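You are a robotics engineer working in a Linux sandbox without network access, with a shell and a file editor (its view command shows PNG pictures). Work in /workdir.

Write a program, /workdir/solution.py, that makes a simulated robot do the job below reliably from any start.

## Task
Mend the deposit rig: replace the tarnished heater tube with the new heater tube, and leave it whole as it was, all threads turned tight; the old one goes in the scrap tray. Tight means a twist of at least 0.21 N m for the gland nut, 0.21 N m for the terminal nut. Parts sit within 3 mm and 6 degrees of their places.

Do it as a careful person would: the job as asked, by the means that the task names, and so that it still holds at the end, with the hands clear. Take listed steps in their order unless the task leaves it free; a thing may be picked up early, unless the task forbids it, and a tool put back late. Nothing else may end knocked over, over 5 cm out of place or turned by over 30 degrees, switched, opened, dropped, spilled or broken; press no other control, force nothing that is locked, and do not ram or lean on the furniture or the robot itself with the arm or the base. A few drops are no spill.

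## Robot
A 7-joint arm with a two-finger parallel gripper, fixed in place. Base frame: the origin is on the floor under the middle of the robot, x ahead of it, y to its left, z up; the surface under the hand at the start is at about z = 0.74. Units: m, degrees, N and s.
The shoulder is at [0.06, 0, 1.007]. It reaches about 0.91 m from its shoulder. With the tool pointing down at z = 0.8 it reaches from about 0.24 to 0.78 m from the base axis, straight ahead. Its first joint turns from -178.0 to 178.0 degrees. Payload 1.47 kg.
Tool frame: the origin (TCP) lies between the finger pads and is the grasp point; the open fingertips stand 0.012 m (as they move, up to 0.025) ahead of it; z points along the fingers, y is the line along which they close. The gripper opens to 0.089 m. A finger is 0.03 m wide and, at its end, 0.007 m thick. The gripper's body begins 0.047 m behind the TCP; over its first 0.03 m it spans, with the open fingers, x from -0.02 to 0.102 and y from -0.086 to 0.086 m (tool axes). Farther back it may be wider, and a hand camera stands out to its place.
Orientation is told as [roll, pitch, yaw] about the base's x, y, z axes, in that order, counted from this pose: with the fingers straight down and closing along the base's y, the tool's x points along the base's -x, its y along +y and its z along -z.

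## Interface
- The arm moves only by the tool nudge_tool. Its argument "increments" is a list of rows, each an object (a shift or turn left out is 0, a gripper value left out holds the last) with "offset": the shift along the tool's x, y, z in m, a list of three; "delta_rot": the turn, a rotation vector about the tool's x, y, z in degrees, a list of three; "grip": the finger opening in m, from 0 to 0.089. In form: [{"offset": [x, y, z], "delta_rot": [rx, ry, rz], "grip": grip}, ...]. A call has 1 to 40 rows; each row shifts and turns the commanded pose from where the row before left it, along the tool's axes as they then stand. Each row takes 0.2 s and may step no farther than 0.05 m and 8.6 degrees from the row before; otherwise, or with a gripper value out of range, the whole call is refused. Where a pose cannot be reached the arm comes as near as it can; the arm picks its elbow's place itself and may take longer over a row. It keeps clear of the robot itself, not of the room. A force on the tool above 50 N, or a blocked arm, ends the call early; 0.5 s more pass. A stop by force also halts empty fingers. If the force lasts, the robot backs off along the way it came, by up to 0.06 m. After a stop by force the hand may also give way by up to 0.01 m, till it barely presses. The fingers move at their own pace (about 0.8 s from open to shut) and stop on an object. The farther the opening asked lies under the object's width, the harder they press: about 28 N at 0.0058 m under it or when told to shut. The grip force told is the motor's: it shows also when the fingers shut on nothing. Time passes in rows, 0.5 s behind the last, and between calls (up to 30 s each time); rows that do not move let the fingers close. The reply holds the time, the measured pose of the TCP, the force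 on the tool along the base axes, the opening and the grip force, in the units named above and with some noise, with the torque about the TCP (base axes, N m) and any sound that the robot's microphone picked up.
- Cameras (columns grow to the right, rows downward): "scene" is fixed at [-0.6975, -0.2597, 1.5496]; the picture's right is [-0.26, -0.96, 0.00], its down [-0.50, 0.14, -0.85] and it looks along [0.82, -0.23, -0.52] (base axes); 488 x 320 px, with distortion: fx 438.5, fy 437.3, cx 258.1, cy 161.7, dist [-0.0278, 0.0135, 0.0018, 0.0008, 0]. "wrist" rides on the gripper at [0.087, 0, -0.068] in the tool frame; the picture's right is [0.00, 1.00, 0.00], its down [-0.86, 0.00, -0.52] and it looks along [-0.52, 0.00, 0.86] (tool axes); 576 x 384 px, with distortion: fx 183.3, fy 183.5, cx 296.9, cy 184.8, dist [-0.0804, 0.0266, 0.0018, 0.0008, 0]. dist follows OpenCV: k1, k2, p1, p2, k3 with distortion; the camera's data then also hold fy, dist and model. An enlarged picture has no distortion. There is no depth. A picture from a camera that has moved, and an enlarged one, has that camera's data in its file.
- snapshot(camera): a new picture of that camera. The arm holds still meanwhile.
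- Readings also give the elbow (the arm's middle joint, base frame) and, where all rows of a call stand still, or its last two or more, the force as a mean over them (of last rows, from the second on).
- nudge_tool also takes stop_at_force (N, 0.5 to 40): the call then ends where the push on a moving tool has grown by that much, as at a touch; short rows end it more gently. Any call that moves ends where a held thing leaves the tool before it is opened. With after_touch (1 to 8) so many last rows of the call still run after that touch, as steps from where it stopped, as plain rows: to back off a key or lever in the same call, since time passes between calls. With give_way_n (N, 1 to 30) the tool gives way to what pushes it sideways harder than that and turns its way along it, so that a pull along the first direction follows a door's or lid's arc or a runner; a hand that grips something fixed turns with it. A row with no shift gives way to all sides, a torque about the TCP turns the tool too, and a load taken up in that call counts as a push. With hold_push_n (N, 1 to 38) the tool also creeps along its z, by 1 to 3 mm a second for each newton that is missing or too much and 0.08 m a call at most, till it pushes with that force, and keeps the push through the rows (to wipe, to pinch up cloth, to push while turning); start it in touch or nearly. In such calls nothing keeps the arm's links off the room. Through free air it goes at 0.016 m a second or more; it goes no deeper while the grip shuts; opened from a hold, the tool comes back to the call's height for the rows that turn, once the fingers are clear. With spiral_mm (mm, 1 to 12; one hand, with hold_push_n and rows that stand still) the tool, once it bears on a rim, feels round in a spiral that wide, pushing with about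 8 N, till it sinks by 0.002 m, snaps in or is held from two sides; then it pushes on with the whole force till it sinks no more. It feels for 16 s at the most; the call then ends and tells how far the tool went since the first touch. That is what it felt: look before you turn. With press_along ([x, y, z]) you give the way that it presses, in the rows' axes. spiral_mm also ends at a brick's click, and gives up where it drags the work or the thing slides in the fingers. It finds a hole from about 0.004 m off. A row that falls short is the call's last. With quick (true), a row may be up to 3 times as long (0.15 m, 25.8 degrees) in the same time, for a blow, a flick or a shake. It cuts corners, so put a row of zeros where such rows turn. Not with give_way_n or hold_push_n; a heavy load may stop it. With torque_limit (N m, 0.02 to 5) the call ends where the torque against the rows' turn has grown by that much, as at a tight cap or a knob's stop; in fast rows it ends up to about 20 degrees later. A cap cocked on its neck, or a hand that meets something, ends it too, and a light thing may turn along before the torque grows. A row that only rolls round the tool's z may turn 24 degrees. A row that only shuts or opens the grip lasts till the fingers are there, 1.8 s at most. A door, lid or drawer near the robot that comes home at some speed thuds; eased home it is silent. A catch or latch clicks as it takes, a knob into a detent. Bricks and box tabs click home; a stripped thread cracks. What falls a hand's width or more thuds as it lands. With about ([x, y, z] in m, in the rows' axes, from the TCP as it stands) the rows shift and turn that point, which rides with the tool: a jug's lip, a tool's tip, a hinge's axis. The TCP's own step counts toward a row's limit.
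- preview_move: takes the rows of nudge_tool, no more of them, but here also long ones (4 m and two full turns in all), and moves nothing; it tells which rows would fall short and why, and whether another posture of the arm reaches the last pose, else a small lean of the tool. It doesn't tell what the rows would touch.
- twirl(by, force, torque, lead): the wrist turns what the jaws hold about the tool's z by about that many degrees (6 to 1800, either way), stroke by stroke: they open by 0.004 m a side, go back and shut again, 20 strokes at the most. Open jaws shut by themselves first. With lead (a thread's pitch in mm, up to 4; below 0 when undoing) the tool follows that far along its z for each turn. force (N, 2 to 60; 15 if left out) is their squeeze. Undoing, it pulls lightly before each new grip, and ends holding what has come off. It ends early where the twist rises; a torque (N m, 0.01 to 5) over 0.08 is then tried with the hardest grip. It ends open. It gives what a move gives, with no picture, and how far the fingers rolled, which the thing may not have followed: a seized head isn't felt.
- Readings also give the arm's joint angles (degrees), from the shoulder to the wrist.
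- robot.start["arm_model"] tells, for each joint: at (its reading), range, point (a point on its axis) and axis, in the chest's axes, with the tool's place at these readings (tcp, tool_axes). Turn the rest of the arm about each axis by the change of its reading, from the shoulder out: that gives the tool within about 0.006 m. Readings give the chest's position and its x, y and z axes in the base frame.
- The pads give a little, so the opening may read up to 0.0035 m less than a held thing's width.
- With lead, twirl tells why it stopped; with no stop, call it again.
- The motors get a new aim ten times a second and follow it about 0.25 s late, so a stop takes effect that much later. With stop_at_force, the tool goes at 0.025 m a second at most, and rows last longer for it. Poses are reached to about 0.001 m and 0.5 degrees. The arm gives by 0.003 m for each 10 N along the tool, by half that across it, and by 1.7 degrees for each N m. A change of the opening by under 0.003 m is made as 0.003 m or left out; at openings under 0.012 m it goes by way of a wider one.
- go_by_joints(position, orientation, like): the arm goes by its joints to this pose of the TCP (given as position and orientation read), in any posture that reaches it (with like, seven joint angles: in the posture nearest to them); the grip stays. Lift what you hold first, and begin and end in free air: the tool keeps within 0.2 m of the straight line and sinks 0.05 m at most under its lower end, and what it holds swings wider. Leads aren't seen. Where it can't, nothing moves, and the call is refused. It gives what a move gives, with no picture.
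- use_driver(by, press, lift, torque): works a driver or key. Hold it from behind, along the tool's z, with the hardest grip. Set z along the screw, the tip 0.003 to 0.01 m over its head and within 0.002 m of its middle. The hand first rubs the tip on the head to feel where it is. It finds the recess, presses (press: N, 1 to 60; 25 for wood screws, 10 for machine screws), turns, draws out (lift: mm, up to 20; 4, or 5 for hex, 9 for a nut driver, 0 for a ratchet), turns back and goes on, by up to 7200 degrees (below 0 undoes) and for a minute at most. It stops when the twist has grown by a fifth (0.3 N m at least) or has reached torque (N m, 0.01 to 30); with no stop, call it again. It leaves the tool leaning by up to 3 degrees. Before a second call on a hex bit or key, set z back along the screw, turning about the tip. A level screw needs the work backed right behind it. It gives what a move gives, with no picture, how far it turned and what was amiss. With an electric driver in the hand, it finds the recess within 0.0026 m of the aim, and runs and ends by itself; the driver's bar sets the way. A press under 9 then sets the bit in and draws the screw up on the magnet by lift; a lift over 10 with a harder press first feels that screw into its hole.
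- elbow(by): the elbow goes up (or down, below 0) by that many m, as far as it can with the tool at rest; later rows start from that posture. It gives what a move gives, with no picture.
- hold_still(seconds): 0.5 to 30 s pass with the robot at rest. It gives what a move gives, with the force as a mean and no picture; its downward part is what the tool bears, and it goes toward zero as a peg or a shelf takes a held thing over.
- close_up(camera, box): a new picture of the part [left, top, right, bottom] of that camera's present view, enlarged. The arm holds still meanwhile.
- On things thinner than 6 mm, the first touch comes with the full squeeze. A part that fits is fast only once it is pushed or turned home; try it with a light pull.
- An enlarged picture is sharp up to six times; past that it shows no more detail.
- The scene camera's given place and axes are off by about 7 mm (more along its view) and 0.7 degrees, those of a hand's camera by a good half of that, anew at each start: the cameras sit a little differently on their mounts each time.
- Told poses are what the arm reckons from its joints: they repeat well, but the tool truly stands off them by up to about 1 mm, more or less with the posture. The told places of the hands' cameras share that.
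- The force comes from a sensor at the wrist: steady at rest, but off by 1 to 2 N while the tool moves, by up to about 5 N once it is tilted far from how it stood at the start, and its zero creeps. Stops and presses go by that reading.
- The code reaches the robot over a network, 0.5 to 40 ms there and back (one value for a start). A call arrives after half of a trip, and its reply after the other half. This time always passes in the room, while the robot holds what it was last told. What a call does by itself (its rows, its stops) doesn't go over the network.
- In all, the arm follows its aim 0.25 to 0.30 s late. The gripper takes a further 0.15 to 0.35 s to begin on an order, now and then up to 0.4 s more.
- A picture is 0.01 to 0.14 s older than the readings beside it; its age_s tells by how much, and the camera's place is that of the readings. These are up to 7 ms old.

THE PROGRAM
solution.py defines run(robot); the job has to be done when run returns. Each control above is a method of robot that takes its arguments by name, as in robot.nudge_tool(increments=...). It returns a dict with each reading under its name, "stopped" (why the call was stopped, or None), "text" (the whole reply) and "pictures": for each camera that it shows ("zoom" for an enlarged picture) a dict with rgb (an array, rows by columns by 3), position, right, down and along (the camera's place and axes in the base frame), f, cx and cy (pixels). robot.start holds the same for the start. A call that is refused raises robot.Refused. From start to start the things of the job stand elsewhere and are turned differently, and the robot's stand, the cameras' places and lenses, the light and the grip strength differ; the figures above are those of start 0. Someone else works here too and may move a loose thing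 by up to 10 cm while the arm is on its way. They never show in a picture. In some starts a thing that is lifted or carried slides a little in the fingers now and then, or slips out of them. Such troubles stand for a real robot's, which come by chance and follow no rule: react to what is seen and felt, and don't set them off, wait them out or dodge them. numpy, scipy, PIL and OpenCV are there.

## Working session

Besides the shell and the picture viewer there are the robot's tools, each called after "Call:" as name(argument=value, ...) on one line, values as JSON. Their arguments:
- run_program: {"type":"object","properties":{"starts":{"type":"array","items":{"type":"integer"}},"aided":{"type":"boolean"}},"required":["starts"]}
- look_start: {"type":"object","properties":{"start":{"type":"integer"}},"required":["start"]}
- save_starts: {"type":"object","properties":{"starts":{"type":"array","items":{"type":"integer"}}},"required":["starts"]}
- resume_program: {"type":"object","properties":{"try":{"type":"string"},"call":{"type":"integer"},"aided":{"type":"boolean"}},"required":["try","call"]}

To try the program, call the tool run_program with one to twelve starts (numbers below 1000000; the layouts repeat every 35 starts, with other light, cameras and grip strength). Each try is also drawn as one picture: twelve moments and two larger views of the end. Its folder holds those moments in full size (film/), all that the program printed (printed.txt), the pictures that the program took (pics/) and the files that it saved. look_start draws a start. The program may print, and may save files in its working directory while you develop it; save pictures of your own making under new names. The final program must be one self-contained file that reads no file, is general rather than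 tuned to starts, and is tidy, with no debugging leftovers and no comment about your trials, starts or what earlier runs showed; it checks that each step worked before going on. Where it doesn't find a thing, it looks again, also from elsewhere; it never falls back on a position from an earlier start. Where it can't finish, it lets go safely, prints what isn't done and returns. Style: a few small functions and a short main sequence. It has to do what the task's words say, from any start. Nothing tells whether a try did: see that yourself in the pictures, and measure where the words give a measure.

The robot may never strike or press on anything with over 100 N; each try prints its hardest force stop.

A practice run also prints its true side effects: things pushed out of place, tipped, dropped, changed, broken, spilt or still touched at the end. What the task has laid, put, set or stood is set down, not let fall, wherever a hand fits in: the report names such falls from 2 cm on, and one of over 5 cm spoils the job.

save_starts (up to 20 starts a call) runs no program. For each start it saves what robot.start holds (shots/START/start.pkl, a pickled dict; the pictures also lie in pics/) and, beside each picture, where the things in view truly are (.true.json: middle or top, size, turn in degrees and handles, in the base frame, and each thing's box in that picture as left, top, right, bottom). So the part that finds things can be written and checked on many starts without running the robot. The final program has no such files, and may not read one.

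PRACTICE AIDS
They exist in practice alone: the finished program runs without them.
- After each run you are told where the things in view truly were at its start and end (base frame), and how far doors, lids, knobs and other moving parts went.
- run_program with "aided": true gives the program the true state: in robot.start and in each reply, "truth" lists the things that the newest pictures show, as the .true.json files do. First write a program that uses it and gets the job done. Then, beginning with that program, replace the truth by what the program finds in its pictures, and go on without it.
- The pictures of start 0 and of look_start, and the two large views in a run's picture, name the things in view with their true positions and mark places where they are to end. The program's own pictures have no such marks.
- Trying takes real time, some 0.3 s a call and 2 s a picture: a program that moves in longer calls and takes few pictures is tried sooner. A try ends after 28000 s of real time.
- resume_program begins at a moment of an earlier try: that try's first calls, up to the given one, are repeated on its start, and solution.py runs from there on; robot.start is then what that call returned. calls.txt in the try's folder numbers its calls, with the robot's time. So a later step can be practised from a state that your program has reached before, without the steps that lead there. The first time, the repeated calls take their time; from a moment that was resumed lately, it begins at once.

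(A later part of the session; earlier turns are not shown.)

```bash
cd /workdir && sed -n 800,1309p solution.py
```

```text
    def laying(self, spot, side):
        """The plan to set the held part down on that spot, with the camera on that side."""
        axes = turn('z', side) @ self.setting
        part = self.part.lying(spot, axes @ self.attitude)
        return Plan(0, part, part.place - axes @ self.offset, axes, False)

    def bring(self, foot, axes, **how):
        arrived = self.arm.go(foot - axes @ self.offset, axes, **how)
        self.make_sure()
        return arrived

    def lift(self, height):
        """Draws the held part straight up until its foot is that high; one that is caught is left where it is."""
        rise = height - self.pose()[0][2]
        if rise > 0 and not self.arm.go(self.arm.aim + rise * UP, step=0.01, touch=15):
            name = self.part.name
            self.let_go()
            raise Trouble(f'the {name} does not come up')

    def carry(self, foot, axes):
        hanging = max(0.025, *(-(pose @ self.offset)[2] for pose in (axes, self.arm.aim_axes)))
        self.arm.travel(foot - axes @ self.offset, axes, RIG_TOP + 0.018 + hanging)

    def lower(self, foot, axes):
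        """Lowers the held part until it, or a finger, bears on something."""
        if self.bring(foot - 0.015 * UP, axes, step=0.003, touch=3):
            raise Trouble(f'there is nothing under the {self.part.name}')

    def let_go(self):
        """Opens the fingers and draws them up along the part's sides."""
        part, self.part = self.part, None
        part.place, part.axes = self.pose()
        self.arm.grip(self.arm.width + 0.012)
        closing = self.arm.aim_axes[:, 1]
        self.arm.go(self.arm.aim + 0.04 * (UP - closing * closing[2]), step=0.02)
        self.arm.untwist()


def bite(lean, height):
    """How far towards the camera from the middle of its tip a leaning finger meets something of that height."""
    slope, tip = np.tan(np.radians(abs(lean))) + 1e-6, 0.03 * np.cos(np.radians(lean))
    return np.sign(lean) * max(0, tip + height * slope - height / slope) / 2


def grip_sides(part):
    """The camera's sides at which the fingers can close on a part that lies about."""
    if part.shape is BAR:
        return heading(part.axes[:, 0]) + np.array([0, 180])
    if abs(part.axes[2, 2]) > 0.7:
        return np.arange(0, 360, 15)
    return heading(part.axes[:, 2]) + np.arange(0, 360, 180 if part.shape is TUBE else 30)


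def grips(part, floor, for_rig):
    """The ways to take a part that lies on that floor. A ready one lets it be put on the rig without a regrip."""
    top = part.axes[:, 2]
    shifts = np.linspace(-1, 1, 7) * max(0.0105, max(part.size) / 2 - 0.012)
    gap = -0.001 if part.shape is TUBE else 0.0045 if part.shape is BUSH and top[2] > 0.7 else 0.0015
    for side, lean, shift in product(grip_sides(part), (0, 8, 17, -17, 30, -30, -45), shifts):
        axes, way = hand(side, lean), towards(side)
        if part.shape is TUBE and shift * (top @ way) < 0:
            part = part.lying(floor, part.axes @ turn('y', 180))
            top = part.axes[:, 2]
        off_waist = abs(shift - (part.waist - part.size[2] / 2) * (top @ way))
        if max(part.size) < 0.05 and off_waist > 0.0125 - 0.0002 * abs(lean):
            continue
        on_rig = upright_lean(axes.T @ top)
        ready = (for_rig and abs(top @ axes[:, 1]) < 0.1 and off_waist < 0.024
                 and abs(on_rig) < (20 if part.shape is BAR else 76))
        if ready:
            cost = abs(lean) + on_rig / 10 + 2000 * off_waist
        elif top[2] < -0.7:
            cost = 150 + abs(lean - 8) + 2000 * abs(shift - 0.007)
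        else:
            cost = 150 + abs(lean) + 500 * abs(shift) + 60 * abs((top @ way) * (top @ axes[:, 1]))
        back = bite(lean, part.across(UP) / 2 - gap) if not ready or abs(lean) > 20 else 0
        tips = at_height(part.middle() + (shift - back) * way, floor[2] + gap + 0.015 * abs(axes[2, 0]))
        yield Plan(cost, part, tips - FINGERTIPS * axes[:, 2], axes, ready)


def setting_for(part, axes):
    """How the tool is to stand to set a part down: as it took it, or so that one on its head or edge topples."""
    if part.axes[2, 2] < -0.7:
        return hand(0, -62)
    if part.shape is BAR and part.axes[2, 2] < 0.7:
        return hand(0) @ turn('x', 35)
    return turn('z', -camera_side(axes)) @ axes


# ---------------------------------------------------------------- finding things

class Finder:
    """Looks for things with the hand camera and notes them on the bench."""

    def __init__(self, arm, camera, bench):
        self.arm, self.camera, self.bench = arm, camera, bench

    def rig_candidates(self):
        """Where the post may stand, and the rig's yaw: first by the start's pictures, then by looking round."""
        guesses = [g for picture in self.arm.robot.start['pictures'].values() for g in rig_guesses(View(picture))]
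        spots = [place for score, place, _ in sorted(guesses, key=lambda g: -g[0]) if score > 3]
        for spot in spots + [SHOULDER + 0.55 * towards(side) for side in (0, -45, 45, -90, 90)]:
            self.arm.unfold(at_height(spot - 0.1 * towards(bearing(spot)), 1.1))
            self.camera.balance()
            for score, place, yaw in rig_guesses(self.camera.overview()):
                if score > 2:
                    yield at_height(place, self.bench.nut.seat), yaw

    def rig(self):
        for post, yaw in self.rig_candidates():
            self.arm.go(at_height(post, 1.04), hand(bearing(post)))
            poses = [(post + rise * UP, LEVEL) for rise in (-0.008, 0, 0.008)]
            nut = self.camera.sight(NUT, poses, 0.03, RED, (15, 15, 15, 0, 0, 0))
            if nut:
                return self.measure_rig(at_height(nut.place, post[2]), yaw)
        raise Trouble('the rig was not found')

    def measure_rig(self, post, yaw):
        """Calibrates the camera on the terminal nut, and takes the rig's place and yaw from nut and bar."""
        arm, camera, bench = self.arm, self.camera, self.bench
        views = []
        for side, z in ((0, 1.02), (-100, 1.02), (-100, 0.95), (0, 0.95), (100, 0.95), (100, 1.02)):
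            arm.go(at_height(post, z), hand(bearing(post) + side))
            views.append(camera.look(NUT, [(post, LEVEL)], 0.02))
        post = camera.calibrate(views, NUT, post)
        poses = [(at_height(post, bench.bar.seat), turn('z', yaw + k)) for k in range(-30, 31, 2)]
        bar = camera.sight(BAR, poses, 0.002, COPPER)
        if not bar:
            raise Trouble('the bus bar was not found')
        bench.set_rig(post, post - SPAN * bar.axes[:, 0])
        for part in bench.parts:
            part.place, part.axes = part.home, bar.axes

    def tray(self, setting=hand(0)):
        """Looks for the tray near where it was or should be, and then farther round."""
        bench = self.bench
        _, place, axes = bench.tray or (0, bench.at(0.04, -0.25), turn('z', bench.yaw - 90))
        for along, left, reach, spread in ((0, -0.15, 0.01, 3), (0, -0.15, 0.12, 45), (-0.08, -0.22, 0.12, 90)):
            self.arm.travel(bench.at(along, left, 1.0), turn('z', bench.yaw - 90) @ setting)
            poses = [(place, turn('z', k) @ axes) for k in range(-spread, spread + 1, 3)]
            tray = self.camera.sight(TRAY, poses, reach)
            if tray and tray.score > CLEAR:
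                bench.tray = tray
                return
        raise Trouble('the scrap tray was not found')

    def holder(self):
        """Finds the holder, and tells whether the new tube stands in it."""
        bench = self.bench
        for along, left in ((0.02, 0.14), (-0.1, 0.25), (0.1, 0.25)):
            self.arm.travel(bench.at(along, left, 1.04), hand(bench.yaw), 1.04)
            for patch in self.camera.overview().patches(BLUE, TABLE + 0.03, 0.008):
                if apart(patch, bench.at(0.05, 0.15)) > 0.3:
                    continue
                self.arm.go(at_height(patch, TRAVEL), hand(bearing(patch)))
                poses = [(at_height(patch, TABLE), turn('z', yaw)) for yaw in range(0, 180, 4)]
                holder = self.camera.sight(HOLDER, poses, 0.025, BLUE)
                if holder:
                    bench.holder = holder
                    return self.sight(bench.new, TUBE_TOP, [(socket, LEVEL) for socket in bench.sockets()], 0.006)
        raise Trouble('the holder was not found')

    def sight(self, part, shape, poses, reach, leeway=(2, 2, 0, 0, 0, 0)):
        """Looks for a part near these poses, and notes where it is."""
        fit = self.camera.sight(shape, poses, reach, part.tint, leeway)
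        if fit:
            part.place, part.axes = fit.place, fit.axes
        return fit

    def on_rig(self, part):
        """Looks whether a part is on the rig, seated or higher up."""
        shape, highest = (TUBE_TOP, 0.8) if part.shape is TUBE else (part.shape, RIG_TOP + 0.002)
        leeway = (0.5, 0.5, 2, 0, 0, 2) if part.shape is BAR else (2, 2, 2, 0, 0, 0)
        for low, high in ((part.seat - 0.003, part.rest + 0.002), (part.rest, highest)):
            self.arm.travel(at_height(part.home, max(0.95, high + part.size[2] + 0.03)), hand(self.bench.yaw))
            poses = [(at_height(part.home, z), turn('z', self.bench.yaw)) for z in np.arange(low, high, 0.002)]
            fit = self.sight(part, shape, poses, 0.003, leeway)
            if fit:
                part.place = at_height(fit.place, max(fit.place[2], part.seat))
                return fit._replace(place=part.place)
        return None

    def askew(self, part):
        """Looks whether a part has stayed amiss on the rig: tilted on the tube, turned on the stud or on the bar."""
        self.arm.travel(self.bench.at(-0.04, 0, TRAVEL), hand(self.bench.yaw))
        ways = {GLAND: product([0], (0.9, 0.906), (30, 45, 60), range(0, 360, 15)),
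                BAR: product([SPAN], (0.89, 0.9, 0.91), [0], range(0, 180, 2)),
                NUT: product((0.02, 0.028, 0.036, *np.arange(0.072, 0.125, 0.008)), [part.seat], [0], [0])}
        poses = [(self.bench.at(along, 0, z), turn('yz', angles)) for along, z, *angles in ways[part.shape]]
        return self.sight(part, part.shape, poses, 0.008, (3, 3, 3, 8, 8, 8))

    def near(self, part, point, side):
        """Looks whether a part lies near that point, any way up; again while it is off the middle of the search."""
        self.arm.travel(at_height(point, TRAVEL), hand(self.bench.yaw + side))
        for _ in range(5):
            fit = self.sight(part, part.shape, part.ways_to_lie(self.bench.on_floor(point)), 0.02, (3, 3, 1, 1, 1, 5))
            if not fit or apart(part.middle(), point) < 0.012:
                break
            point = part.middle()
        return fit

    def which_end(self, part):
        """Looks into an end of a nut that lies on its side, to tell its top from its foot."""
        outwards = np.sign(part.axes[:, 2] @ towards(bearing(part.place))) or 1
        side, spot = heading(outwards * part.axes[:, 2]), self.bench.on_floor(part.middle())
        self.arm.travel(at_height(spot + 0.08 * towards(side), TRAVEL), hand(side))
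        poses = [(part.lying(spot, axes).place, axes) for axes in (part.axes, part.axes @ turn('y', 180))]
        self.sight(part, part.shape, poses, 0.004, (3, 3, 1, 1, 1, 5))

    def hints(self, part, spot, side):
        """Looks over the bench round that spot for what might be the part."""
        bench = self.bench
        self.arm.untwist()
        self.arm.travel(at_height(spot, 1.0), hand(bench.yaw + side))
        view = self.camera.overview()
        if part.shape is TUBE:
            hints = [hint for hint in view.streaks(TABLE + 0.003, part.size[2])
                     if part is bench.old or apart(hint, bench.old.middle()) > 0.03]
        else:
            hints = view.patches(part.tint, TABLE + 0.01, part.size[0] * part.size[1])
        hints = [hint for hint in hints if apart(hint, spot) < 0.3 and bench.within(hint, (-0.32, 0.26), 0.6)]
        return hints[:4]

    def sightings(self, part):
        """Looks for a part on the rig and where it was last known to be, the nearer first, then all over the bench."""
        bench, last = self.bench, part.middle()
        at_rig = apart(last, part.home) < 0.04
        looks = [] if part is bench.old and bench.new.seated() else [partial(self.on_rig, part)]
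        if at_rig and part.shape in (GLAND, BAR, NUT):
            looks.append(partial(self.askew, part))
        if not part.raised():
            looks.insert(len(looks) if at_rig else 0, partial(self.near, part, last, -90 if part.shape is TUBE else 0))
        for look in looks:
            yield look()
        spots = [bench.at(*spot) for spot in ((-0.14, -0.1), (0.03, -0.3), (-0.08, 0.22), (0.08, 0))]
        for spot, side in product([last] + spots, (-90, 90)):
            for hint in self.hints(part, spot, side):
                yield self.near(part, hint, side)

    def part(self, part):
        """Finds a part that may have been moved or may have fallen; a long one that lies about is easily mistaken."""
        best = Fit(0, part.place, part.axes)
        for fit in filter(None, self.sightings(part)):
            score = fit.score - (0.08 if part.shape in (BAR, TUBE) and not part.raised() else 0)
            if score > best.score:
                best = fit._replace(score=score)
            if score > CLEAR:
                break
        _, part.place, part.axes = best
        if not best.score:
            raise Trouble(f'the {part.name} was not found')
        if part.pitch and abs(part.axes[2, 2]) < 0.7:
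            self.which_end(part)


# ---------------------------------------------------------------- the job

class Job:
    def __init__(self, robot):
        self.arm = Arm(robot)
        self.camera = HandCamera(self.arm)
        self.bench = Bench()
        self.hand = Hand(self.arm, self.camera)
        self.find = Finder(self.arm, self.camera, self.bench)
        self.tried = []

    def easiest(self, plans, obstacles):
        """The plan with the most room for the hand, and if possible one that has not been tried before."""
        def cost(plan):
            tried = sum(apart(plan.tcp, old.tcp) < 0.006 and np.abs(plan.axes - old.axes).max() < 0.2
                        for old in self.tried)
            swing = abs(wrap(camera_side(plan.axes) - self.bench.yaw))
            return (plan.cost + 200 * tried + swing / 20
                    + awkwardness(plan.tcp, plan.axes, plan.part.across(plan.axes[:, 1]), obstacles))
        plan = min(plans, key=cost)
        self.tried.append(plan)
        return plan

    # ------------------------------------------------------------ taking and setting down

    def unscrew(self, part):
        """Turns a nut off its thread and holds it; at the thread's very end it may not turn, but can be lifted."""
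        self.hand.reach_for(part, part.place + part.hold * UP, hand(self.bench.yaw))
        stop = self.arm.twirl(by=-600, lead=-part.pitch)
        part.place = at_height(part.place, self.arm.tcp[2] - part.hold)
        if 'come off' not in stop:
            if part.place[2] < part.rest - 0.006:
                raise Trouble(f'the {part.name} has not come off its thread')
            self.arm.grip(0.0)
        self.hand.note(part, hand(0))

    def tighten(self, part):
        """Runs a nut down until it is snug, wrings it tight and measures the twist that it bears."""
        arm, yaw = self.arm, self.bench.yaw
        if not (self.find.on_rig(part) and part.on_thread()):
            raise Trouble(f'the {part.name} is not on its thread')
        self.hand.reach_for(part, at_height(part.home, part.place[2] + part.hold), hand(yaw))
        arm.twirl(by=600, lead=part.pitch, torque=TIGHT)
        for _ in range(part.strokes):
            arm.go(part.home + part.hold * UP, hand(yaw + 32), touch=5)
            twist = arm.wring(64)
            arm.grip(part.size[0] + 0.012)
        if twist < TIGHT:
            raise Trouble(f'the {part.name} bears only {twist:.2f} N m')
        print(f'The {part.name} is tight: it bears {twist:.2f} N m.')

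    def take_from_rig(self, part):
        if part.on_thread():
            self.unscrew(part)
        elif part.shape is TUBE:
            axes = hand(self.bench.side_for(60), 60)
            self.hand.take(part, part.place + part.waist * UP - 0.018 * axes[:, 2], axes, hand(0, -30))
        else:
            top, yaw = part.axes[:, 2], self.bench.yaw
            way = part.axes[:, 0] if part.shape is BAR else top if top[2] < 0.95 else part.home_way
            side = yaw + wrap(2 * (heading(way) - yaw)) / 2
            self.hand.take(part, part.middle() + (part.hold - part.size[2] / 2) * UP, hand(side), hand(0))
        self.hand.lift(RIG_TOP + 0.015)

    def take_from_holder(self, tube):
        """Takes the tube, which may lean in its socket, with the hand as upright as the arm's reach allows."""
        top, socket = tube.place + tube.size[2] * UP, self.bench.socket_near(tube.place)
        if apart(top, socket) > 0.002:
            tube.place, tube.axes = socket, Rotation.from_rotvec(np.cross(UP, top - socket) / tube.size[2]).as_matrix()
        tcp = tube.place + tube.hold * tube.axes[:, 2]
        leans = [hand(bearing(tcp), lean) for lean in range(0, -31, -3)]
        self.hand.take(tube, tcp, min(leans, key=lambda axes: max(0, overreach(tcp + 0.055 * UP, axes))), None)
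        self.hand.lift(HOLDER_TOP + 0.012)

    def take_from_table(self, part):
        """Takes a part that lies about, and tells whether it can go on the rig as it is held."""
        bench = self.bench
        obstacles = bench.obstacles(part)
        for_rig = part is not bench.old and (part.shape is not TUBE or room_round(part, obstacles) > 0.004)
        plan = self.easiest(grips(part, bench.on_floor(part.middle()), for_rig), obstacles)
        part.place, part.axes = plan.part.place, plan.part.axes
        self.hand.take(part, plan.tcp, plan.axes, setting_for(part, plan.axes))
        self.hand.lift(self.hand.pose()[0][2] + 0.02)
        return plan.ready

    def set_down(self):
        """Sets the held part on a free spot of the table; if on its side, then not pointing at the rig."""
        bench, held = self.bench, self.hand
        obstacles, now, plans = bench.obstacles(held.part), camera_side(self.arm.aim_axes), []
        for along, left, swing in product((-0.14, -0.2), np.arange(-0.38, 0.25, 0.035), range(-135, 181, 45)):
            plan = held.laying(bench.at(along, left), now + swing)
            cramped = max(0, 0.04 - room_round(plan.part, obstacles))
            wound_up = max(0, abs(self.arm.roll_after(plan.tcp, swing)) - 150)
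            far = 100 * apart(plan.tcp, bench.at(-0.1, held.part.park))
            pointing = 40 * abs(plan.part.axes[:, 2] @ towards(bench.yaw))
            plans.append(plan._replace(cost=far + pointing + abs(swing) / 10 + 10000 * cramped + 10 * wound_up))
        plan = self.easiest(plans, obstacles)
        held.carry(plan.part.place + 0.035 * UP, plan.axes)
        held.lower(plan.part.place, plan.axes)
        held.let_go()

    def fetch(self, part):
        """Ends with the part in the hand, ready to be put on; one that lies badly is first laid out better."""
        for _ in range(6):
            if part.raised():
                return self.take_from_rig(part)
            if self.take_from_table(part):
                return
            self.set_down()
            self.find.part(part)
        raise Trouble(f'the {part.name} could not be taken upright')

    def put_on(self, mouth, seat):
        """Lowers the held part past the mouth, where it enters, towards its seat, and leaves it where it rests."""
        held, part = self.hand, self.hand.part
        side = self.bench.side_for(held.lean())
        held.carry(mouth + 0.018 * UP, hand(side, held.lean()))
        held.measure()
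        axes = hand(side, held.lean())
        held.bring(mouth + 0.004 * UP, axes)
        entered = min(part.rest + 0.015 * abs(axes[2, 0]), mouth[2] - 0.003)
        for again in range(5):
            if again:
                self.arm.feel()
            foot = held.pose()[0]
            if apart(foot, mouth) > 0.006:
                break
            held.lower(seat if foot[2] < mouth[2] - 0.005 else at_height(foot, seat[2]), axes)
            if held.pose()[0][2] < entered:
                return held.let_go()
        raise Trouble(f'the {part.name} does not go on')

    def lay_in_tray(self):
        bench, held = self.bench, self.hand
        self.find.tray(held.setting)
        plan = held.laying(at_height(bench.tray.place, TRAY_FLOOR), heading(bench.tray.axes[:, 0]))
        for height in (0.1, 0.035):
            held.bring(plan.part.place + height * UP, plan.axes)
        held.lower(plan.part.place, plan.axes)
        held.let_go()

    def in_tray(self, tube):
        """Looks for the tube, and tells whether both its ends lie in the tray."""
        self.find.part(tube)
        if tube.raised():
            return False
        self.find.tray()
        return all(self.bench.over_tray(tube.middle() + k * tube.axes[:, 2]) for k in (-0.078, 0.078))

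    def free_hand(self):
        """Puts away what is still held after a mishap, or notes that it is lost, and brings the hand up."""
        arm, bench, held = self.arm, self.bench, self.hand
        arm.rest()
        if held.holds():
            held.lift(RIG_TOP + 0.015 if bench.within(arm.tcp, (-0.04, 0.1), 0.04) else held.pose()[0][2] + 0.005)
            arm.untwist()
            if held.setting is None:
                socket = bench.socket_near(SHOULDER)
                self.put_on(at_height(socket, HOLDER_TOP), socket)
            else:
                self.set_down()
        elif held.part:
            fallen = held.part.lying(bench.on_floor(arm.tcp), turn('y', 90))
            held.part.place, held.part.axes, held.part = fallen.place, fallen.axes, None
        arm.grip(min(arm.width + 0.016, 0.06))
        arm.go(at_height(arm.aim, max(arm.aim[2], TRAVEL)))
        arm.untwist()

    # ------------------------------------------------------------ the steps

    def survey(self):
        if self.bench.bore is None:
            self.find.rig()
        self.find.tray()
        if not self.find.holder():
            raise Trouble('the new tube was not found')

    def take_off(self, part):
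        bench = self.bench
        self.find.part(part)
        if part.pitch and part.seated():
            part.home = at_height(part.place, part.seat)
            bench.set_rig(bench.nut.home, bench.gland.home)
        if part.raised():
            self.take_from_rig(part)
            self.set_down()

    def scrap_old_tube(self):
        tube = self.bench.old
        if not self.in_tray(tube):
            (self.take_from_rig if tube.raised() else self.take_from_table)(tube)
            self.lay_in_tray()
            if not self.in_tray(tube):
                raise Trouble('the tarnished tube is not in the tray')

    def fit_new_tube(self):
        tube = self.bench.new
        if self.find.holder():
            self.take_from_holder(tube)
        else:
            self.find.part(tube)
            if tube.seated():
                return
            self.fetch(tube)
        self.put_on(at_height(tube.home, NECK_TOP), tube.home)
        if not (self.find.on_rig(tube) and tube.seated()):
            raise Trouble('the new tube is not seated')

    def put_back(self, part):
        self.find.part(part)
        if not part.seated():
            self.fetch(part)
            self.put_on(at_height(part.home, RIG_TOP), part.home)
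        if part.pitch:
            self.tighten(part)
        if not (self.find.on_rig(part) and part.seated()):
            raise Trouble(f'the {part.name} is not seated')


def steps(job):
    bench = job.bench
    parts = [bench.nut, bench.bar, bench.gland, bench.bush]
    return ([('find the rig, the tray and the new tube', job.survey)]
            + [(f'take off the {part.name}', partial(job.take_off, part)) for part in parts]
            + [('put the tarnished tube in the scrap tray', job.scrap_old_tube), ('fit the new tube', job.fit_new_tube)]
            + [(f'put back the {part.name}', partial(job.put_back, part)) for part in reversed(parts)]
            + [('check that the tarnished tube is still in the tray', job.scrap_old_tube)])


def attempt(job, step):
    """Tries a step a few times; True once it has worked."""
    job.tried.clear()
    for again in range(TRIES):
        try:
            if again:
                job.free_hand()
            step()
            return True
        except (Trouble, job.arm.robot.Refused) as trouble:
            print(f'Mishap: {trouble}.')
    return False


def run(robot):
    job = Job(robot)
    todo = steps(job)
    for done, (name, step) in enumerate(todo):
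        if not attempt(job, step):
            print('Not done:', '; '.join(name for name, _ in todo[done:]))
            break
    else:
        print('The rig is mended.')
    if not attempt(job, job.free_hand):
        print('Not done: bring the hand clear')
```

Call:
run_program(starts=[1015,1016,1017,1018,1019,1020,1021,1022,1023,1024,1025,1026], aided=false)

```text
start 1015: the program ran to its end; ended at 1472 s after 690 calls; force stops 0; side effects: none; picture: runs/060_start1015/film.png
truly, at the start (base frame, m): new heater tube middle [0.509, -0.551, 0.824], turned 176.0 degrees; bus bar middle [0.37, -0.565, 0.895], turned -90.0 degrees; gland nut middle [0.37, -0.51, 0.867], turned -90.0 degrees; terminal nut middle [0.37, -0.565, 0.908], turned -90.0 degrees; tray top [0.12, -0.55, 0.744], turned 180.0 degrees; scrap tray middle [0.12, -0.55, 0.751], turned 180.0 degrees
truly, at the end (base frame, m): new heater tube middle [0.37, -0.51, 0.835], turned 137.0 degrees; bus bar middle [0.37, -0.565, 0.895], turned -90.0 degrees; gland nut middle [0.37, -0.51, 0.867], turned 31.0 degrees; terminal nut middle [0.37, -0.565, 0.908], turned 158.0 degrees; tarnished heater tube middle [0.119, -0.55, 0.747], turned -91.0 degrees; tray top [0.12, -0.55, 0.744], turned -180.0 degrees; scrap tray middle [0.12, -0.55, 0.751], turned -180.0 degrees; leaflet middle [0.284, -0.828, 0.873], turned -168.0 degrees; heater tube holder middle [0.534, -0.553, 0.762], turned 175.0 degrees
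Mishap: the gland nut is not in the fingers.
The gland nut is tight: it bears 0.43 N m.
The terminal nut is tight: it bears 0.53 N m.
The rig is mended.

start 1016: the program ran to its end; ended at 1486 s after 684 calls; force stops 0; side effects: none; picture: runs/060_start1016/film.png
truly, at the start (base frame, m): new heater tube middle [0.262, 0.587, 0.824], turned -54.0 degrees; bus bar middle [0.385, 0.555, 0.895], turned 45.0 degrees; gland nut middle [0.346, 0.516, 0.867], turned 45.0 degrees; terminal nut middle [0.385, 0.555, 0.908], turned 45.0 degrees; tarnished heater tube middle [0.346, 0.516, 0.834], turned 45.0 degrees; tray top [0.552, 0.368, 0.744], turned -45.0 degrees
truly, at the end (base frame, m): new heater tube middle [0.346, 0.516, 0.835], turned -80.0 degrees; bus bar middle [0.385, 0.555, 0.895], turned 45.0 degrees; gland nut middle [0.346, 0.516, 0.867], turned 133.0 degrees; terminal nut middle [0.385, 0.555, 0.908], turned -67.0 degrees; tarnished heater tube middle [0.55, 0.366, 0.747], turned 44.0 degrees; tray top [0.552, 0.368, 0.744], turned -45.0 degrees; scrap tray middle [0.552, 0.368, 0.751], turned -45.0 degrees; heater tube holder middle [0.248, 0.606, 0.762], turned -54.0 degrees; leaflet middle [0.543, 0.751, 0.873], turned -33.0 degrees
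Mishap: the gland nut is not in the fingers.
The gland nut is tight: it bears 0.41 N m.
The terminal nut is tight: it bears 0.52 N m.
The rig is mended.

start 1017: the program ran to its end; ended at 1458 s after 675 calls; force stops 0; side effects: none; picture: runs/060_start1017/film.png
truly, at the start (base frame, m): new heater tube middle [0.695, -0.266, 0.824], turned -68.0 degrees; bus bar middle [0.565, -0.33, 0.895], turned 0.0 degrees; gland nut middle [0.51, -0.33, 0.867], turned 0.0 degrees; terminal nut middle [0.565, -0.33, 0.908], turned 0.0 degrees; tray top [0.55, -0.58, 0.744], turned -90.0 degrees
truly, at the end (base frame, m): new heater tube middle [0.51, -0.33, 0.835], turned -46.0 degrees; bus bar middle [0.566, -0.33, 0.895], turned 0.0 degrees; gland nut middle [0.51, -0.33, 0.867], turned -104.0 degrees; terminal nut middle [0.565, -0.33, 0.908], turned 6.0 degrees; tarnished heater tube middle [0.55, -0.581, 0.747], turned 0.0 degrees; tray top [0.551, -0.58, 0.744], turned -90.0 degrees; scrap tray middle [0.551, -0.58, 0.751], turned -90.0 degrees; heater tube holder middle [0.686, -0.244, 0.762], turned -68.0 degrees
The gland nut is tight: it bears 0.41 N m.
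The terminal nut is tight: it bears 0.56 N m.
The rig is mended.

start 1018: the program ran to its end; ended at 1463 s after 694 calls; force stops 0; side effects: none; picture: runs/060_start1018/film.png
truly, at the start (base frame, m): new heater tube middle [0.536, 0.196, 0.824], turned -72.0 degrees; bus bar middle [0.665, 0.07, 0.895], turned 0.0 degrees; gland nut middle [0.61, 0.07, 0.867], turned 0.0 degrees; terminal nut middle [0.665, 0.07, 0.908], turned 0.0 degrees; tray top [0.65, -0.18, 0.744], turned -90.0 degrees
truly, at the end (base frame, m): new heater tube middle [0.61, 0.07, 0.835], turned -90.0 degrees; bus bar middle [0.665, 0.07, 0.895], turned 0.0 degrees; gland nut middle [0.61, 0.07, 0.867], turned 137.0 degrees; terminal nut middle [0.665, 0.07, 0.908], turned 57.0 degrees; tarnished heater tube middle [0.648, -0.183, 0.747], turned 0.0 degrees; tray top [0.65, -0.18, 0.744], turned -90.0 degrees; scrap tray middle [0.65, -0.18, 0.751], turned -90.0 degrees; heater tube holder middle [0.529, 0.219, 0.762], turned -72.0 degrees; leaflet middle [0.957, 0.095, 0.873], turned -103.0 degrees
Mishap: the gland nut is not in the fingers.
The gland nut is tight: it bears 0.41 N m.
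The terminal nut is tight: it bears 0.53 N m.
The rig is mended.

start 1019: the program ran to its end; ended at 1486 s after 695 calls; force stops 0; side effects: none; picture: runs/060_start1019/film.png
truly, at the start (base frame, m): new heater tube middle [0.67, 0.276, 0.824], turned -67.0 degrees; bus bar middle [0.665, 0.07, 0.895], turned 0.0 degrees; gland nut middle [0.61, 0.07, 0.867], turned 0.0 degrees; terminal nut middle [0.665, 0.07, 0.908], turned 0.0 degrees; tarnished heater tube middle [0.61, 0.07, 0.834], turned 0.0 degrees; tray top [0.65, -0.18, 0.744], turned -90.0 degrees
truly, at the end (base frame, m): new heater tube middle [0.61, 0.07, 0.835], turned -92.0 degrees; bus bar middle [0.665, 0.07, 0.895], turned 0.0 degrees; gland nut middle [0.61, 0.07, 0.867], turned 93.0 degrees; terminal nut middle [0.665, 0.07, 0.908], turned 176.0 degrees; tarnished heater tube middle [0.646, -0.18, 0.747], turned 0.0 degrees; tray top [0.65, -0.18, 0.744], turned -90.0 degrees; scrap tray middle [0.65, -0.18, 0.751], turned -90.0 degrees; leaflet middle [0.939, 0.056, 0.873], turned -78.0 degrees; heater tube holder middle [0.661, 0.298, 0.762], turned -67.0 degrees
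Mishap: the insulator bush is not in the fingers.
The gland nut is tight: it bears 0.39 N m.
The terminal nut is tight: it bears 0.56 N m.
The rig is mended.

start 1020: the program ran to its end; ended at 1435 s after 665 calls; force stops 0; side effects: none; picture: runs/060_start1020/film.png
truly, at the start (base frame, m): new heater tube middle [0.245, 0.533, 0.824], turned -41.0 degrees; bus bar middle [0.421, 0.52, 0.895], turned 45.0 degrees; gland nut middle [0.382, 0.481, 0.867], turned 45.0 degrees; terminal nut middle [0.421, 0.52, 0.908], turned 45.0 degrees; tray top [0.587, 0.332, 0.744], turned -45.0 degrees
truly, at the end (base frame, m): new heater tube middle [0.382, 0.481, 0.835], turned -69.0 degrees; bus bar middle [0.421, 0.52, 0.895], turned 45.0 degrees; gland nut middle [0.382, 0.481, 0.867], turned -49.0 degrees; terminal nut middle [0.421, 0.52, 0.908], turned 46.0 degrees; tarnished heater tube middle [0.589, 0.331, 0.747], turned 44.0 degrees; tray top [0.587, 0.332, 0.744], turned -45.0 degrees; scrap tray middle [0.587, 0.332, 0.751], turned -45.0 degrees; heater tube holder middle [0.227, 0.548, 0.762], turned -41.0 degrees
The gland nut is tight: it bears 0.46 N m.
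The terminal nut is tight: it bears 0.53 N m.
The rig is mended.

start 1021: the program ran to its end; ended at 1460 s after 678 calls; force stops 0; side effects: none; picture: runs/060_start1021/film.png
truly, at the start (base frame, m): new heater tube middle [0.639, -0.288, 0.824], turned -157.0 degrees; bus bar middle [0.52, -0.421, 0.895], turned -45.0 degrees; gland nut middle [0.481, -0.382, 0.867], turned -45.0 degrees; terminal nut middle [0.52, -0.421, 0.908], turned -45.0 degrees; tray top [0.332, -0.587, 0.744], turned -135.0 degrees; scrap tray middle [0.332, -0.587, 0.751], turned -135.0 degrees
truly, at the end (base frame, m): new heater tube middle [0.48, -0.382, 0.835], turned -173.0 degrees; bus bar middle [0.52, -0.421, 0.895], turned -45.0 degrees; gland nut middle [0.481, -0.382, 0.867], turned 57.0 degrees; terminal nut middle [0.52, -0.421, 0.908], turned 72.0 degrees; tarnished heater tube middle [0.336, -0.591, 0.747], turned 134.0 degrees; tray top [0.332, -0.587, 0.744], turned -135.0 degrees; scrap tray middle [0.332, -0.587, 0.751], turned -135.0 degrees; leaflet middle [0.717, -0.618, 0.873], turned -150.0 degrees; heater tube holder middle [0.661, -0.278, 0.762], turned -157.0 degrees
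Mishap: a move was stopped: stopped in row 15: the held thing left the tool.
The gland nut is tight: it bears 0.44 N m.
The terminal nut is tight: it bears 0.56 N m.
The rig is mended.

start 1022: the program ran to its end; ended at 1490 s after 712 calls; force stops 0; side effects: none; picture: runs/060_start1022/film.png
truly, at the start (base frame, m): new heater tube middle [0.431, 0.467, 0.824], turned -112.0 degrees; bus bar middle [0.565, 0.27, 0.895], turned 0.0 degrees; gland nut middle [0.51, 0.27, 0.867], turned 0.0 degrees; terminal nut middle [0.565, 0.27, 0.908], turned 0.0 degrees; tray top [0.55, 0.02, 0.744], turned -90.0 degrees
truly, at the end (base frame, m): new heater tube middle [0.51, 0.27, 0.834], turned -164.0 degrees; bus bar middle [0.565, 0.27, 0.895], turned 0.0 degrees; gland nut middle [0.51, 0.27, 0.867], turned -72.0 degrees; terminal nut middle [0.565, 0.27, 0.908], turned 13.0 degrees; tarnished heater tube middle [0.549, 0.019, 0.747], turned 1.0 degrees; tray top [0.548, 0.02, 0.744], turned -89.0 degrees; scrap tray middle [0.548, 0.02, 0.751], turned -89.0 degrees; leaflet middle [0.847, 0.351, 0.873], turned -109.0 degrees; heater tube holder middle [0.439, 0.489, 0.762], turned -112.0 degrees
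Mishap: the insulator bush is not seen in the fingers.
Mishap: the insulator bush is not seen in the fingers.
The gland nut is tight: it bears 0.44 N m.
The terminal nut is tight: it bears 0.54 N m.
The rig is mended.

start 1023: the program ran to its end; ended at 1550 s after 717 calls; force stops 0; side effects: none; picture: runs/060_start1023/film.png
truly, at the start (base frame, m): new heater tube middle [0.356, 0.451, 0.824], turned -57.0 degrees; bus bar middle [0.527, 0.484, 0.895], turned 45.0 degrees; gland nut middle [0.488, 0.445, 0.867], turned 45.0 degrees; terminal nut middle [0.527, 0.484, 0.908], turned 45.0 degrees; tray top [0.693, 0.297, 0.744], turned -45.0 degrees
truly, at the end (base frame, m): new heater tube middle [0.488, 0.445, 0.835], turned -69.0 degrees; bus bar middle [0.527, 0.484, 0.895], turned 45.0 degrees; gland nut middle [0.488, 0.445, 0.867], turned 118.0 degrees; terminal nut middle [0.527, 0.484, 0.908], turned -164.0 degrees; tarnished heater tube middle [0.69, 0.293, 0.747], turned 46.0 degrees; tray top [0.693, 0.297, 0.744], turned -45.0 degrees; scrap tray middle [0.693, 0.297, 0.751], turned -45.0 degrees; heater tube holder middle [0.343, 0.471, 0.762], turned -57.0 degrees; leaflet middle [0.768, 0.668, 0.873], turned -38.0 degrees
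The gland nut is tight: it bears 0.41 N m.
Mishap: a move was stopped: stopped in row 1: the held thing left the tool.
The terminal nut is tight: it bears 0.60 N m.
The rig is mended.

start 1024: the program ran to its end; ended at 1446 s after 676 calls; force stops 0; side effects: none; picture: runs/060_start1024/film.png
truly, at the start (base frame, m): new heater tube middle [0.676, 0.057, 0.824], turned -57.0 degrees; bus bar middle [0.565, -0.13, 0.895], turned 0.0 degrees; gland nut middle [0.51, -0.13, 0.867], turned 0.0 degrees; terminal nut middle [0.565, -0.13, 0.908], turned 0.0 degrees; tray top [0.55, -0.38, 0.744], turned -90.0 degrees
truly, at the end (base frame, m): new heater tube middle [0.51, -0.13, 0.835], turned -62.0 degrees; bus bar middle [0.566, -0.13, 0.895], turned 0.0 degrees; gland nut middle [0.51, -0.13, 0.867], turned 75.0 degrees; terminal nut middle [0.565, -0.13, 0.908], turned 16.0 degrees; tarnished heater tube middle [0.545, -0.382, 0.747], turned 0.0 degrees; tray top [0.55, -0.38, 0.744], turned -90.0 degrees; scrap tray middle [0.55, -0.38, 0.751], turned -90.0 degrees; leaflet middle [0.906, -0.139, 0.873], turned -86.0 degrees
The gland nut is tight: it bears 0.40 N m.
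The terminal nut is tight: it bears 0.53 N m.
The rig is mended.

start 1025: the program ran to its end; ended at 1528 s after 719 calls; force stops 0; side effects: none; picture: runs/060_start1025/film.png
truly, at the start (base frame, m): new heater tube middle [0.524, -0.311, 0.824], turned -112.0 degrees; bus bar middle [0.52, -0.492, 0.895], turned -45.0 degrees; gland nut middle [0.481, -0.453, 0.867], turned -45.0 degrees; terminal nut middle [0.52, -0.492, 0.908], turned -45.0 degrees; tray top [0.332, -0.658, 0.744], turned -135.0 degrees; heater tube holder middle [0.533, -0.288, 0.762], turned -112.0 degrees
truly, at the end (base frame, m): new heater tube middle [0.481, -0.453, 0.835], turned -118.0 degrees; bus bar middle [0.52, -0.492, 0.895], turned -45.0 degrees; gland nut middle [0.481, -0.453, 0.867], turned 49.0 degrees; terminal nut middle [0.52, -0.492, 0.908], turned -16.0 degrees; tarnished heater tube middle [0.332, -0.659, 0.747], turned -45.0 degrees; tray top [0.332, -0.657, 0.744], turned -135.0 degrees; scrap tray middle [0.332, -0.657, 0.751], turned -135.0 degrees; leaflet middle [0.683, -0.675, 0.873], turned -146.0 degrees; heater tube holder middle [0.534, -0.288, 0.762], turned -112.0 degrees
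Mishap: the gland nut is not in the fingers.
The gland nut is tight: it bears 0.42 N m.
Mishap: a move was stopped: stopped in row 4: the held thing left the tool.
The terminal nut is tight: it bears 0.61 N m.
The rig is mended.

start 1026: the program ran to its end; ended at 1508 s after 679 calls; force stops 0; side effects: none; picture: runs/060_start1026/film.png
truly, at the start (base frame, m): new heater tube middle [0.618, -0.131, 0.824], turned -61.0 degrees; bus bar middle [0.615, -0.28, 0.895], turned 0.0 degrees; gland nut middle [0.56, -0.28, 0.867], turned 0.0 degrees; terminal nut middle [0.615, -0.28, 0.908], turned 0.0 degrees; tray top [0.6, -0.53, 0.744], turned -90.0 degrees
truly, at the end (base frame, m): new heater tube middle [0.56, -0.28, 0.835], turned -42.0 degrees; bus bar middle [0.616, -0.28, 0.895], turned 0.0 degrees; gland nut middle [0.56, -0.28, 0.867], turned 25.0 degrees; terminal nut middle [0.615, -0.28, 0.908], turned 15.0 degrees; tarnished heater tube middle [0.603, -0.532, 0.747], turned 0.0 degrees; tray top [0.6, -0.53, 0.744], turned -90.0 degrees; scrap tray middle [0.6, -0.53, 0.751], turned -90.0 degrees; leaflet middle [0.862, -0.407, 0.873], turned -82.0 degrees; heater tube holder middle [0.606, -0.11, 0.762], turned -61.0 degrees
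The gland nut is tight: it bears 0.42 N m.
The terminal nut is tight: it bears 0.58 N m.
The rig is mended.
```

```bash
cd /workdir; ls runs/060_start1015/pics | wc -l; ls runs/060_start1015/pics | head -8; cat dev/pick.py; for s in 1015 1017 1022; do echo == $s; grep -nE "snapshot|close_up|twirl" runs/060_start$s/calls.txt | awk '{printf "%s@%s:%s ", $1, $2, substr($4,1,2)} END{print ""}' | sed -E 's/[0-9]+:([0-9]+@)/\1/g'; done
```

```text
98
000_scene.json
000_scene.png
000_wrist.json
000_wrist.png
003_wrist.json
003_wrist.png
006_wrist.json
006_wrist.png
"""pick.py run:shot ... [cols scale] -> pics/s.png"""
import sys
from off import *
from fits import draw,sheet
items=[a for a in sys.argv[1:] if ':' in a]; rest=[a for a in sys.argv[1:] if ':' not in a]
C={}
ims=[]
for it in items:
    r,n=it.split(':')
    if r not in C: C[r]=load(r)
    s=C[r][int(n.rstrip('r'))]
    if n.endswith('r'): s=dict(s,fits=[])
    ims.append(draw(s,r+' '))
sheet(ims,int(rest[0]) if rest else 3,float(rest[1]) if len(rest)>1 else 1)
== 1015
3@4.1:sn 5@5.1:sn 8@8.5:cl 11@12.1:cl 14@17.2:cl 17@19.4:cl 20@23.7:cl 23@28.0:cl 26@30.2:cl 28@61.4:cl 32@69.7:cl 37@75.7:sn 40@78.6:cl 42@83.5:cl 46@87.3:cl 50@144.1:tw 52@196.2:tw 54@245.4:tw 56@277.5:tw 67@299.9:cl 82@327.9:cl 86@385.2:tw 88@439.5:tw 90@473.7:tw 101@496.8:cl 116@524.4:cl 127@547.6:cl 137@562.3:cl 141@571.1:cl 146@577.1:sn 149@580.0:cl 151@583.8:cl 167@615.3:cl 172@620.0:cl 182@646.6:cl 189@658.8:cl 194@665.0:cl 204@691.1:cl 208@700.8:cl 211@702.9:cl 216@708.7:sn 220@711.7:cl 231@743.5:cl 238@755.6:cl 242@802.1:tw 244@844.5:tw 246@880.2:tw 563@1141.6:cl 568@1146.8:cl 578@1176.1:cl 585@1185.0:cl 590@1189.8:cl 601@1220.6:cl 608@1230.6:cl 612@1275.7:tw 614@1317.2:tw 616@1367.4:tw 618@1405.4:tw 678@1453.9:cl 683@1459.9:cl 687@1468.9:cl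 
== 1017
3@4.6:sn 5@5.7:sn 8@8.2:cl 11@11.5:cl 14@15.9:cl 17@17.9:cl 20@22.1:cl 23@26.4:cl 26@28.6:cl 28@59.7:cl 32@66.8:cl 37@72.7:sn 40@76.1:cl 42@81.5:cl 46@86.4:cl 50@149.6:tw 52@198.8:tw 54@258.9:tw 56@296.4:tw 67@317.1:cl 82@344.9:cl 86@409.4:tw 88@458.9:tw 90@516.7:tw 101@537.3:cl 116@564.5:cl 127@591.2:cl 137@606.0:cl 141@612.3:cl 146@618.1:sn 149@620.8:cl 151@626.4:cl 168@657.5:cl 173@662.4:cl 183@687.3:cl 190@700.8:cl 195@705.4:cl 205@733.0:cl 212@744.8:cl 216@791.2:tw 218@833.6:tw 220@861.5:tw 546@1126.4:cl 551@1131.5:cl 561@1160.6:cl 570@1173.7:cl 575@1179.1:cl 586@1209.4:cl 593@1219.3:cl 597@1263.3:tw 599@1305.1:tw 601@1346.6:tw 603@1390.9:tw 663@1441.3:cl 668@1447.6:cl 672@1454.4:cl 
== 1022
3@4.3:sn 5@5.3:sn 8@8.0:cl 11@11.5:cl 14@15.7:cl 17@17.9:cl 20@22.1:cl 23@26.3:cl 26@28.5:cl 28@59.6:cl 32@67.8:cl 37@73.5:sn 40@76.6:cl 42@82.6:cl 46@86.7:cl 50@149.6:tw 52@201.5:tw 54@249.8:tw 56@282.1:tw 67@303.4:cl 82@330.3:cl 86@386.1:tw 88@438.5:tw 90@458.7:tw 101@480.8:cl 119@514.4:cl 130@537.5:cl 140@551.3:cl 144@558.2:cl 149@563.9:sn 152@567.0:cl 154@572.0:cl 170@603.1:cl 175@607.9:cl 185@632.9:cl 196@654.5:cl 207@682.2:cl 218@703.9:cl 229@731.9:cl 238@749.7:cl 243@754.0:cl 253@780.7:cl 260@792.7:cl 264@838.6:tw 266@880.1:tw 268@916.6:tw 585@1167.2:cl 590@1172.5:cl 600@1202.8:cl 607@1211.4:cl 612@1216.0:cl 623@1245.5:cl 630@1255.0:cl 634@1299.2:tw 636@1339.9:tw 638@1389.2:tw 640@1427.9:tw 700@1474.4:cl 705@1480.3:cl 709@1486.4:cl 
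```

```bash
cd /workdir && ls runs/060_start1022/pics | grep png | tr '\n' ' '; echo; cat > dev/strip.py <<'E'
"""strip.py run:call ... -> dev/pics/s.png, the program's own pictures side by side"""
import sys,glob,cv2,numpy as np
ims=[]
for it in sys.argv[1:]:
    r,n=it.split(':')
    f=sorted(glob.glob(f'/workdir/runs/{r}/pics/{int(n):03d}_*.png'))[-1]
    im=cv2.resize(cv2.imread(f),(420,280))
    cv2.putText(im,it,(4,16),0,0.5,(0,255,255),1,cv2.LINE_AA)
    ims.append(im)
while len(ims)%3: ims.append(np.zeros_like(ims[0]))
cv2.imwrite('/workdir/dev/pics/s.png',np.vstack([np.hstack(ims[i:i+3]) for i in range(0,len(ims),3)]))
E
ls runs/060_start1015/pics | grep png | tr '\n' ' '
```

```text
000_scene.png 000_wrist.png 003_wrist.png 006_wrist.png 009_zoom.png 013_zoom.png 017_zoom.png 020_zoom.png 024_zoom.png 028_zoom.png 031_zoom.png 034_zoom.png 039_zoom.png 045_wrist.png 048_zoom.png 051_zoom.png 055_zoom.png 082_zoom.png 098_zoom.png 121_zoom.png 141_zoom.png 152_zoom.png 163_zoom.png 167_zoom.png 172_wrist.png 175_zoom.png 178_zoom.png 195_zoom.png 200_zoom.png 210_zoom.png 222_zoom.png 234_zoom.png 245_zoom.png 257_zoom.png 267_zoom.png 272_zoom.png 282_zoom.png 290_zoom.png 621_zoom.png 626_zoom.png 637_zoom.png 644_zoom.png 649_zoom.png 660_zoom.png 668_zoom.png 740_zoom.png 745_zoom.png 749_zoom.png 
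000_scene.png 000_wrist.png 003_wrist.png 006_wrist.png 009_zoom.png 013_zoom.png 017_zoom.png 020_zoom.png 024_zoom.png 028_zoom.png 031_zoom.png 034_zoom.png 039_zoom.png 045_wrist.png 048_zoom.png 051_zoom.png 055_zoom.png 082_zoom.png 098_zoom.png 121_zoom.png 137_zoom.png 149_zoom.png 160_zoom.png 164_zoom.png 169_wrist.png 172_zoom.png 174_zoom.png 191_zoom.png 197_zoom.png 207_zoom.png 215_zoom.png 220_zoom.png 231_zoom.png 235_zoom.png 238_zoom.png 243_wrist.png 247_zoom.png 259_zoom.png 266_zoom.png 599_zoom.png 604_zoom.png 615_zoom.png 622_zoom.png 627_zoom.png 639_zoom.png 646_zoom.png 718_zoom.png 723_zoom.png 727_zoom.png 
```

```bash
cd /workdir && R=060_start1022; S=060_start1015; python dev/strip.py $R:200 $R:210 $R:222 $R:234 $R:245 $R:257 $R:267 $R:272 $R:282 $S:220 $S:231 $S:247 $S:259 $S:266 $S:599
```

```text
(no output)
```

View /workdir/dev/pics/s.png

```text
The path /workdir/dev/pics/s.png does not exist. Please provide a valid path.
```

```bash
cd /workdir && ls -d pics dev/pics 2>&1; mkdir -p pics; sed -i 's#/workdir/dev/pics/s.png#/workdir/pics/strip.png#' dev/strip.py; R=060_start1022; S=060_start1015; python dev/strip.py $R:200 $R:210 $R:222 $R:234 $R:245 $R:257 $R:267 $R:272 $R:282 $S:220 $S:231 $S:247 $S:259 $S:266 $S:599; ls -l pics/strip.png
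```

```text
ls: cannot access 'dev/pics': No such file or directory
pics
-rw-r--r-- 1 agent agent 2427430 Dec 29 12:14 pics/strip.png
```

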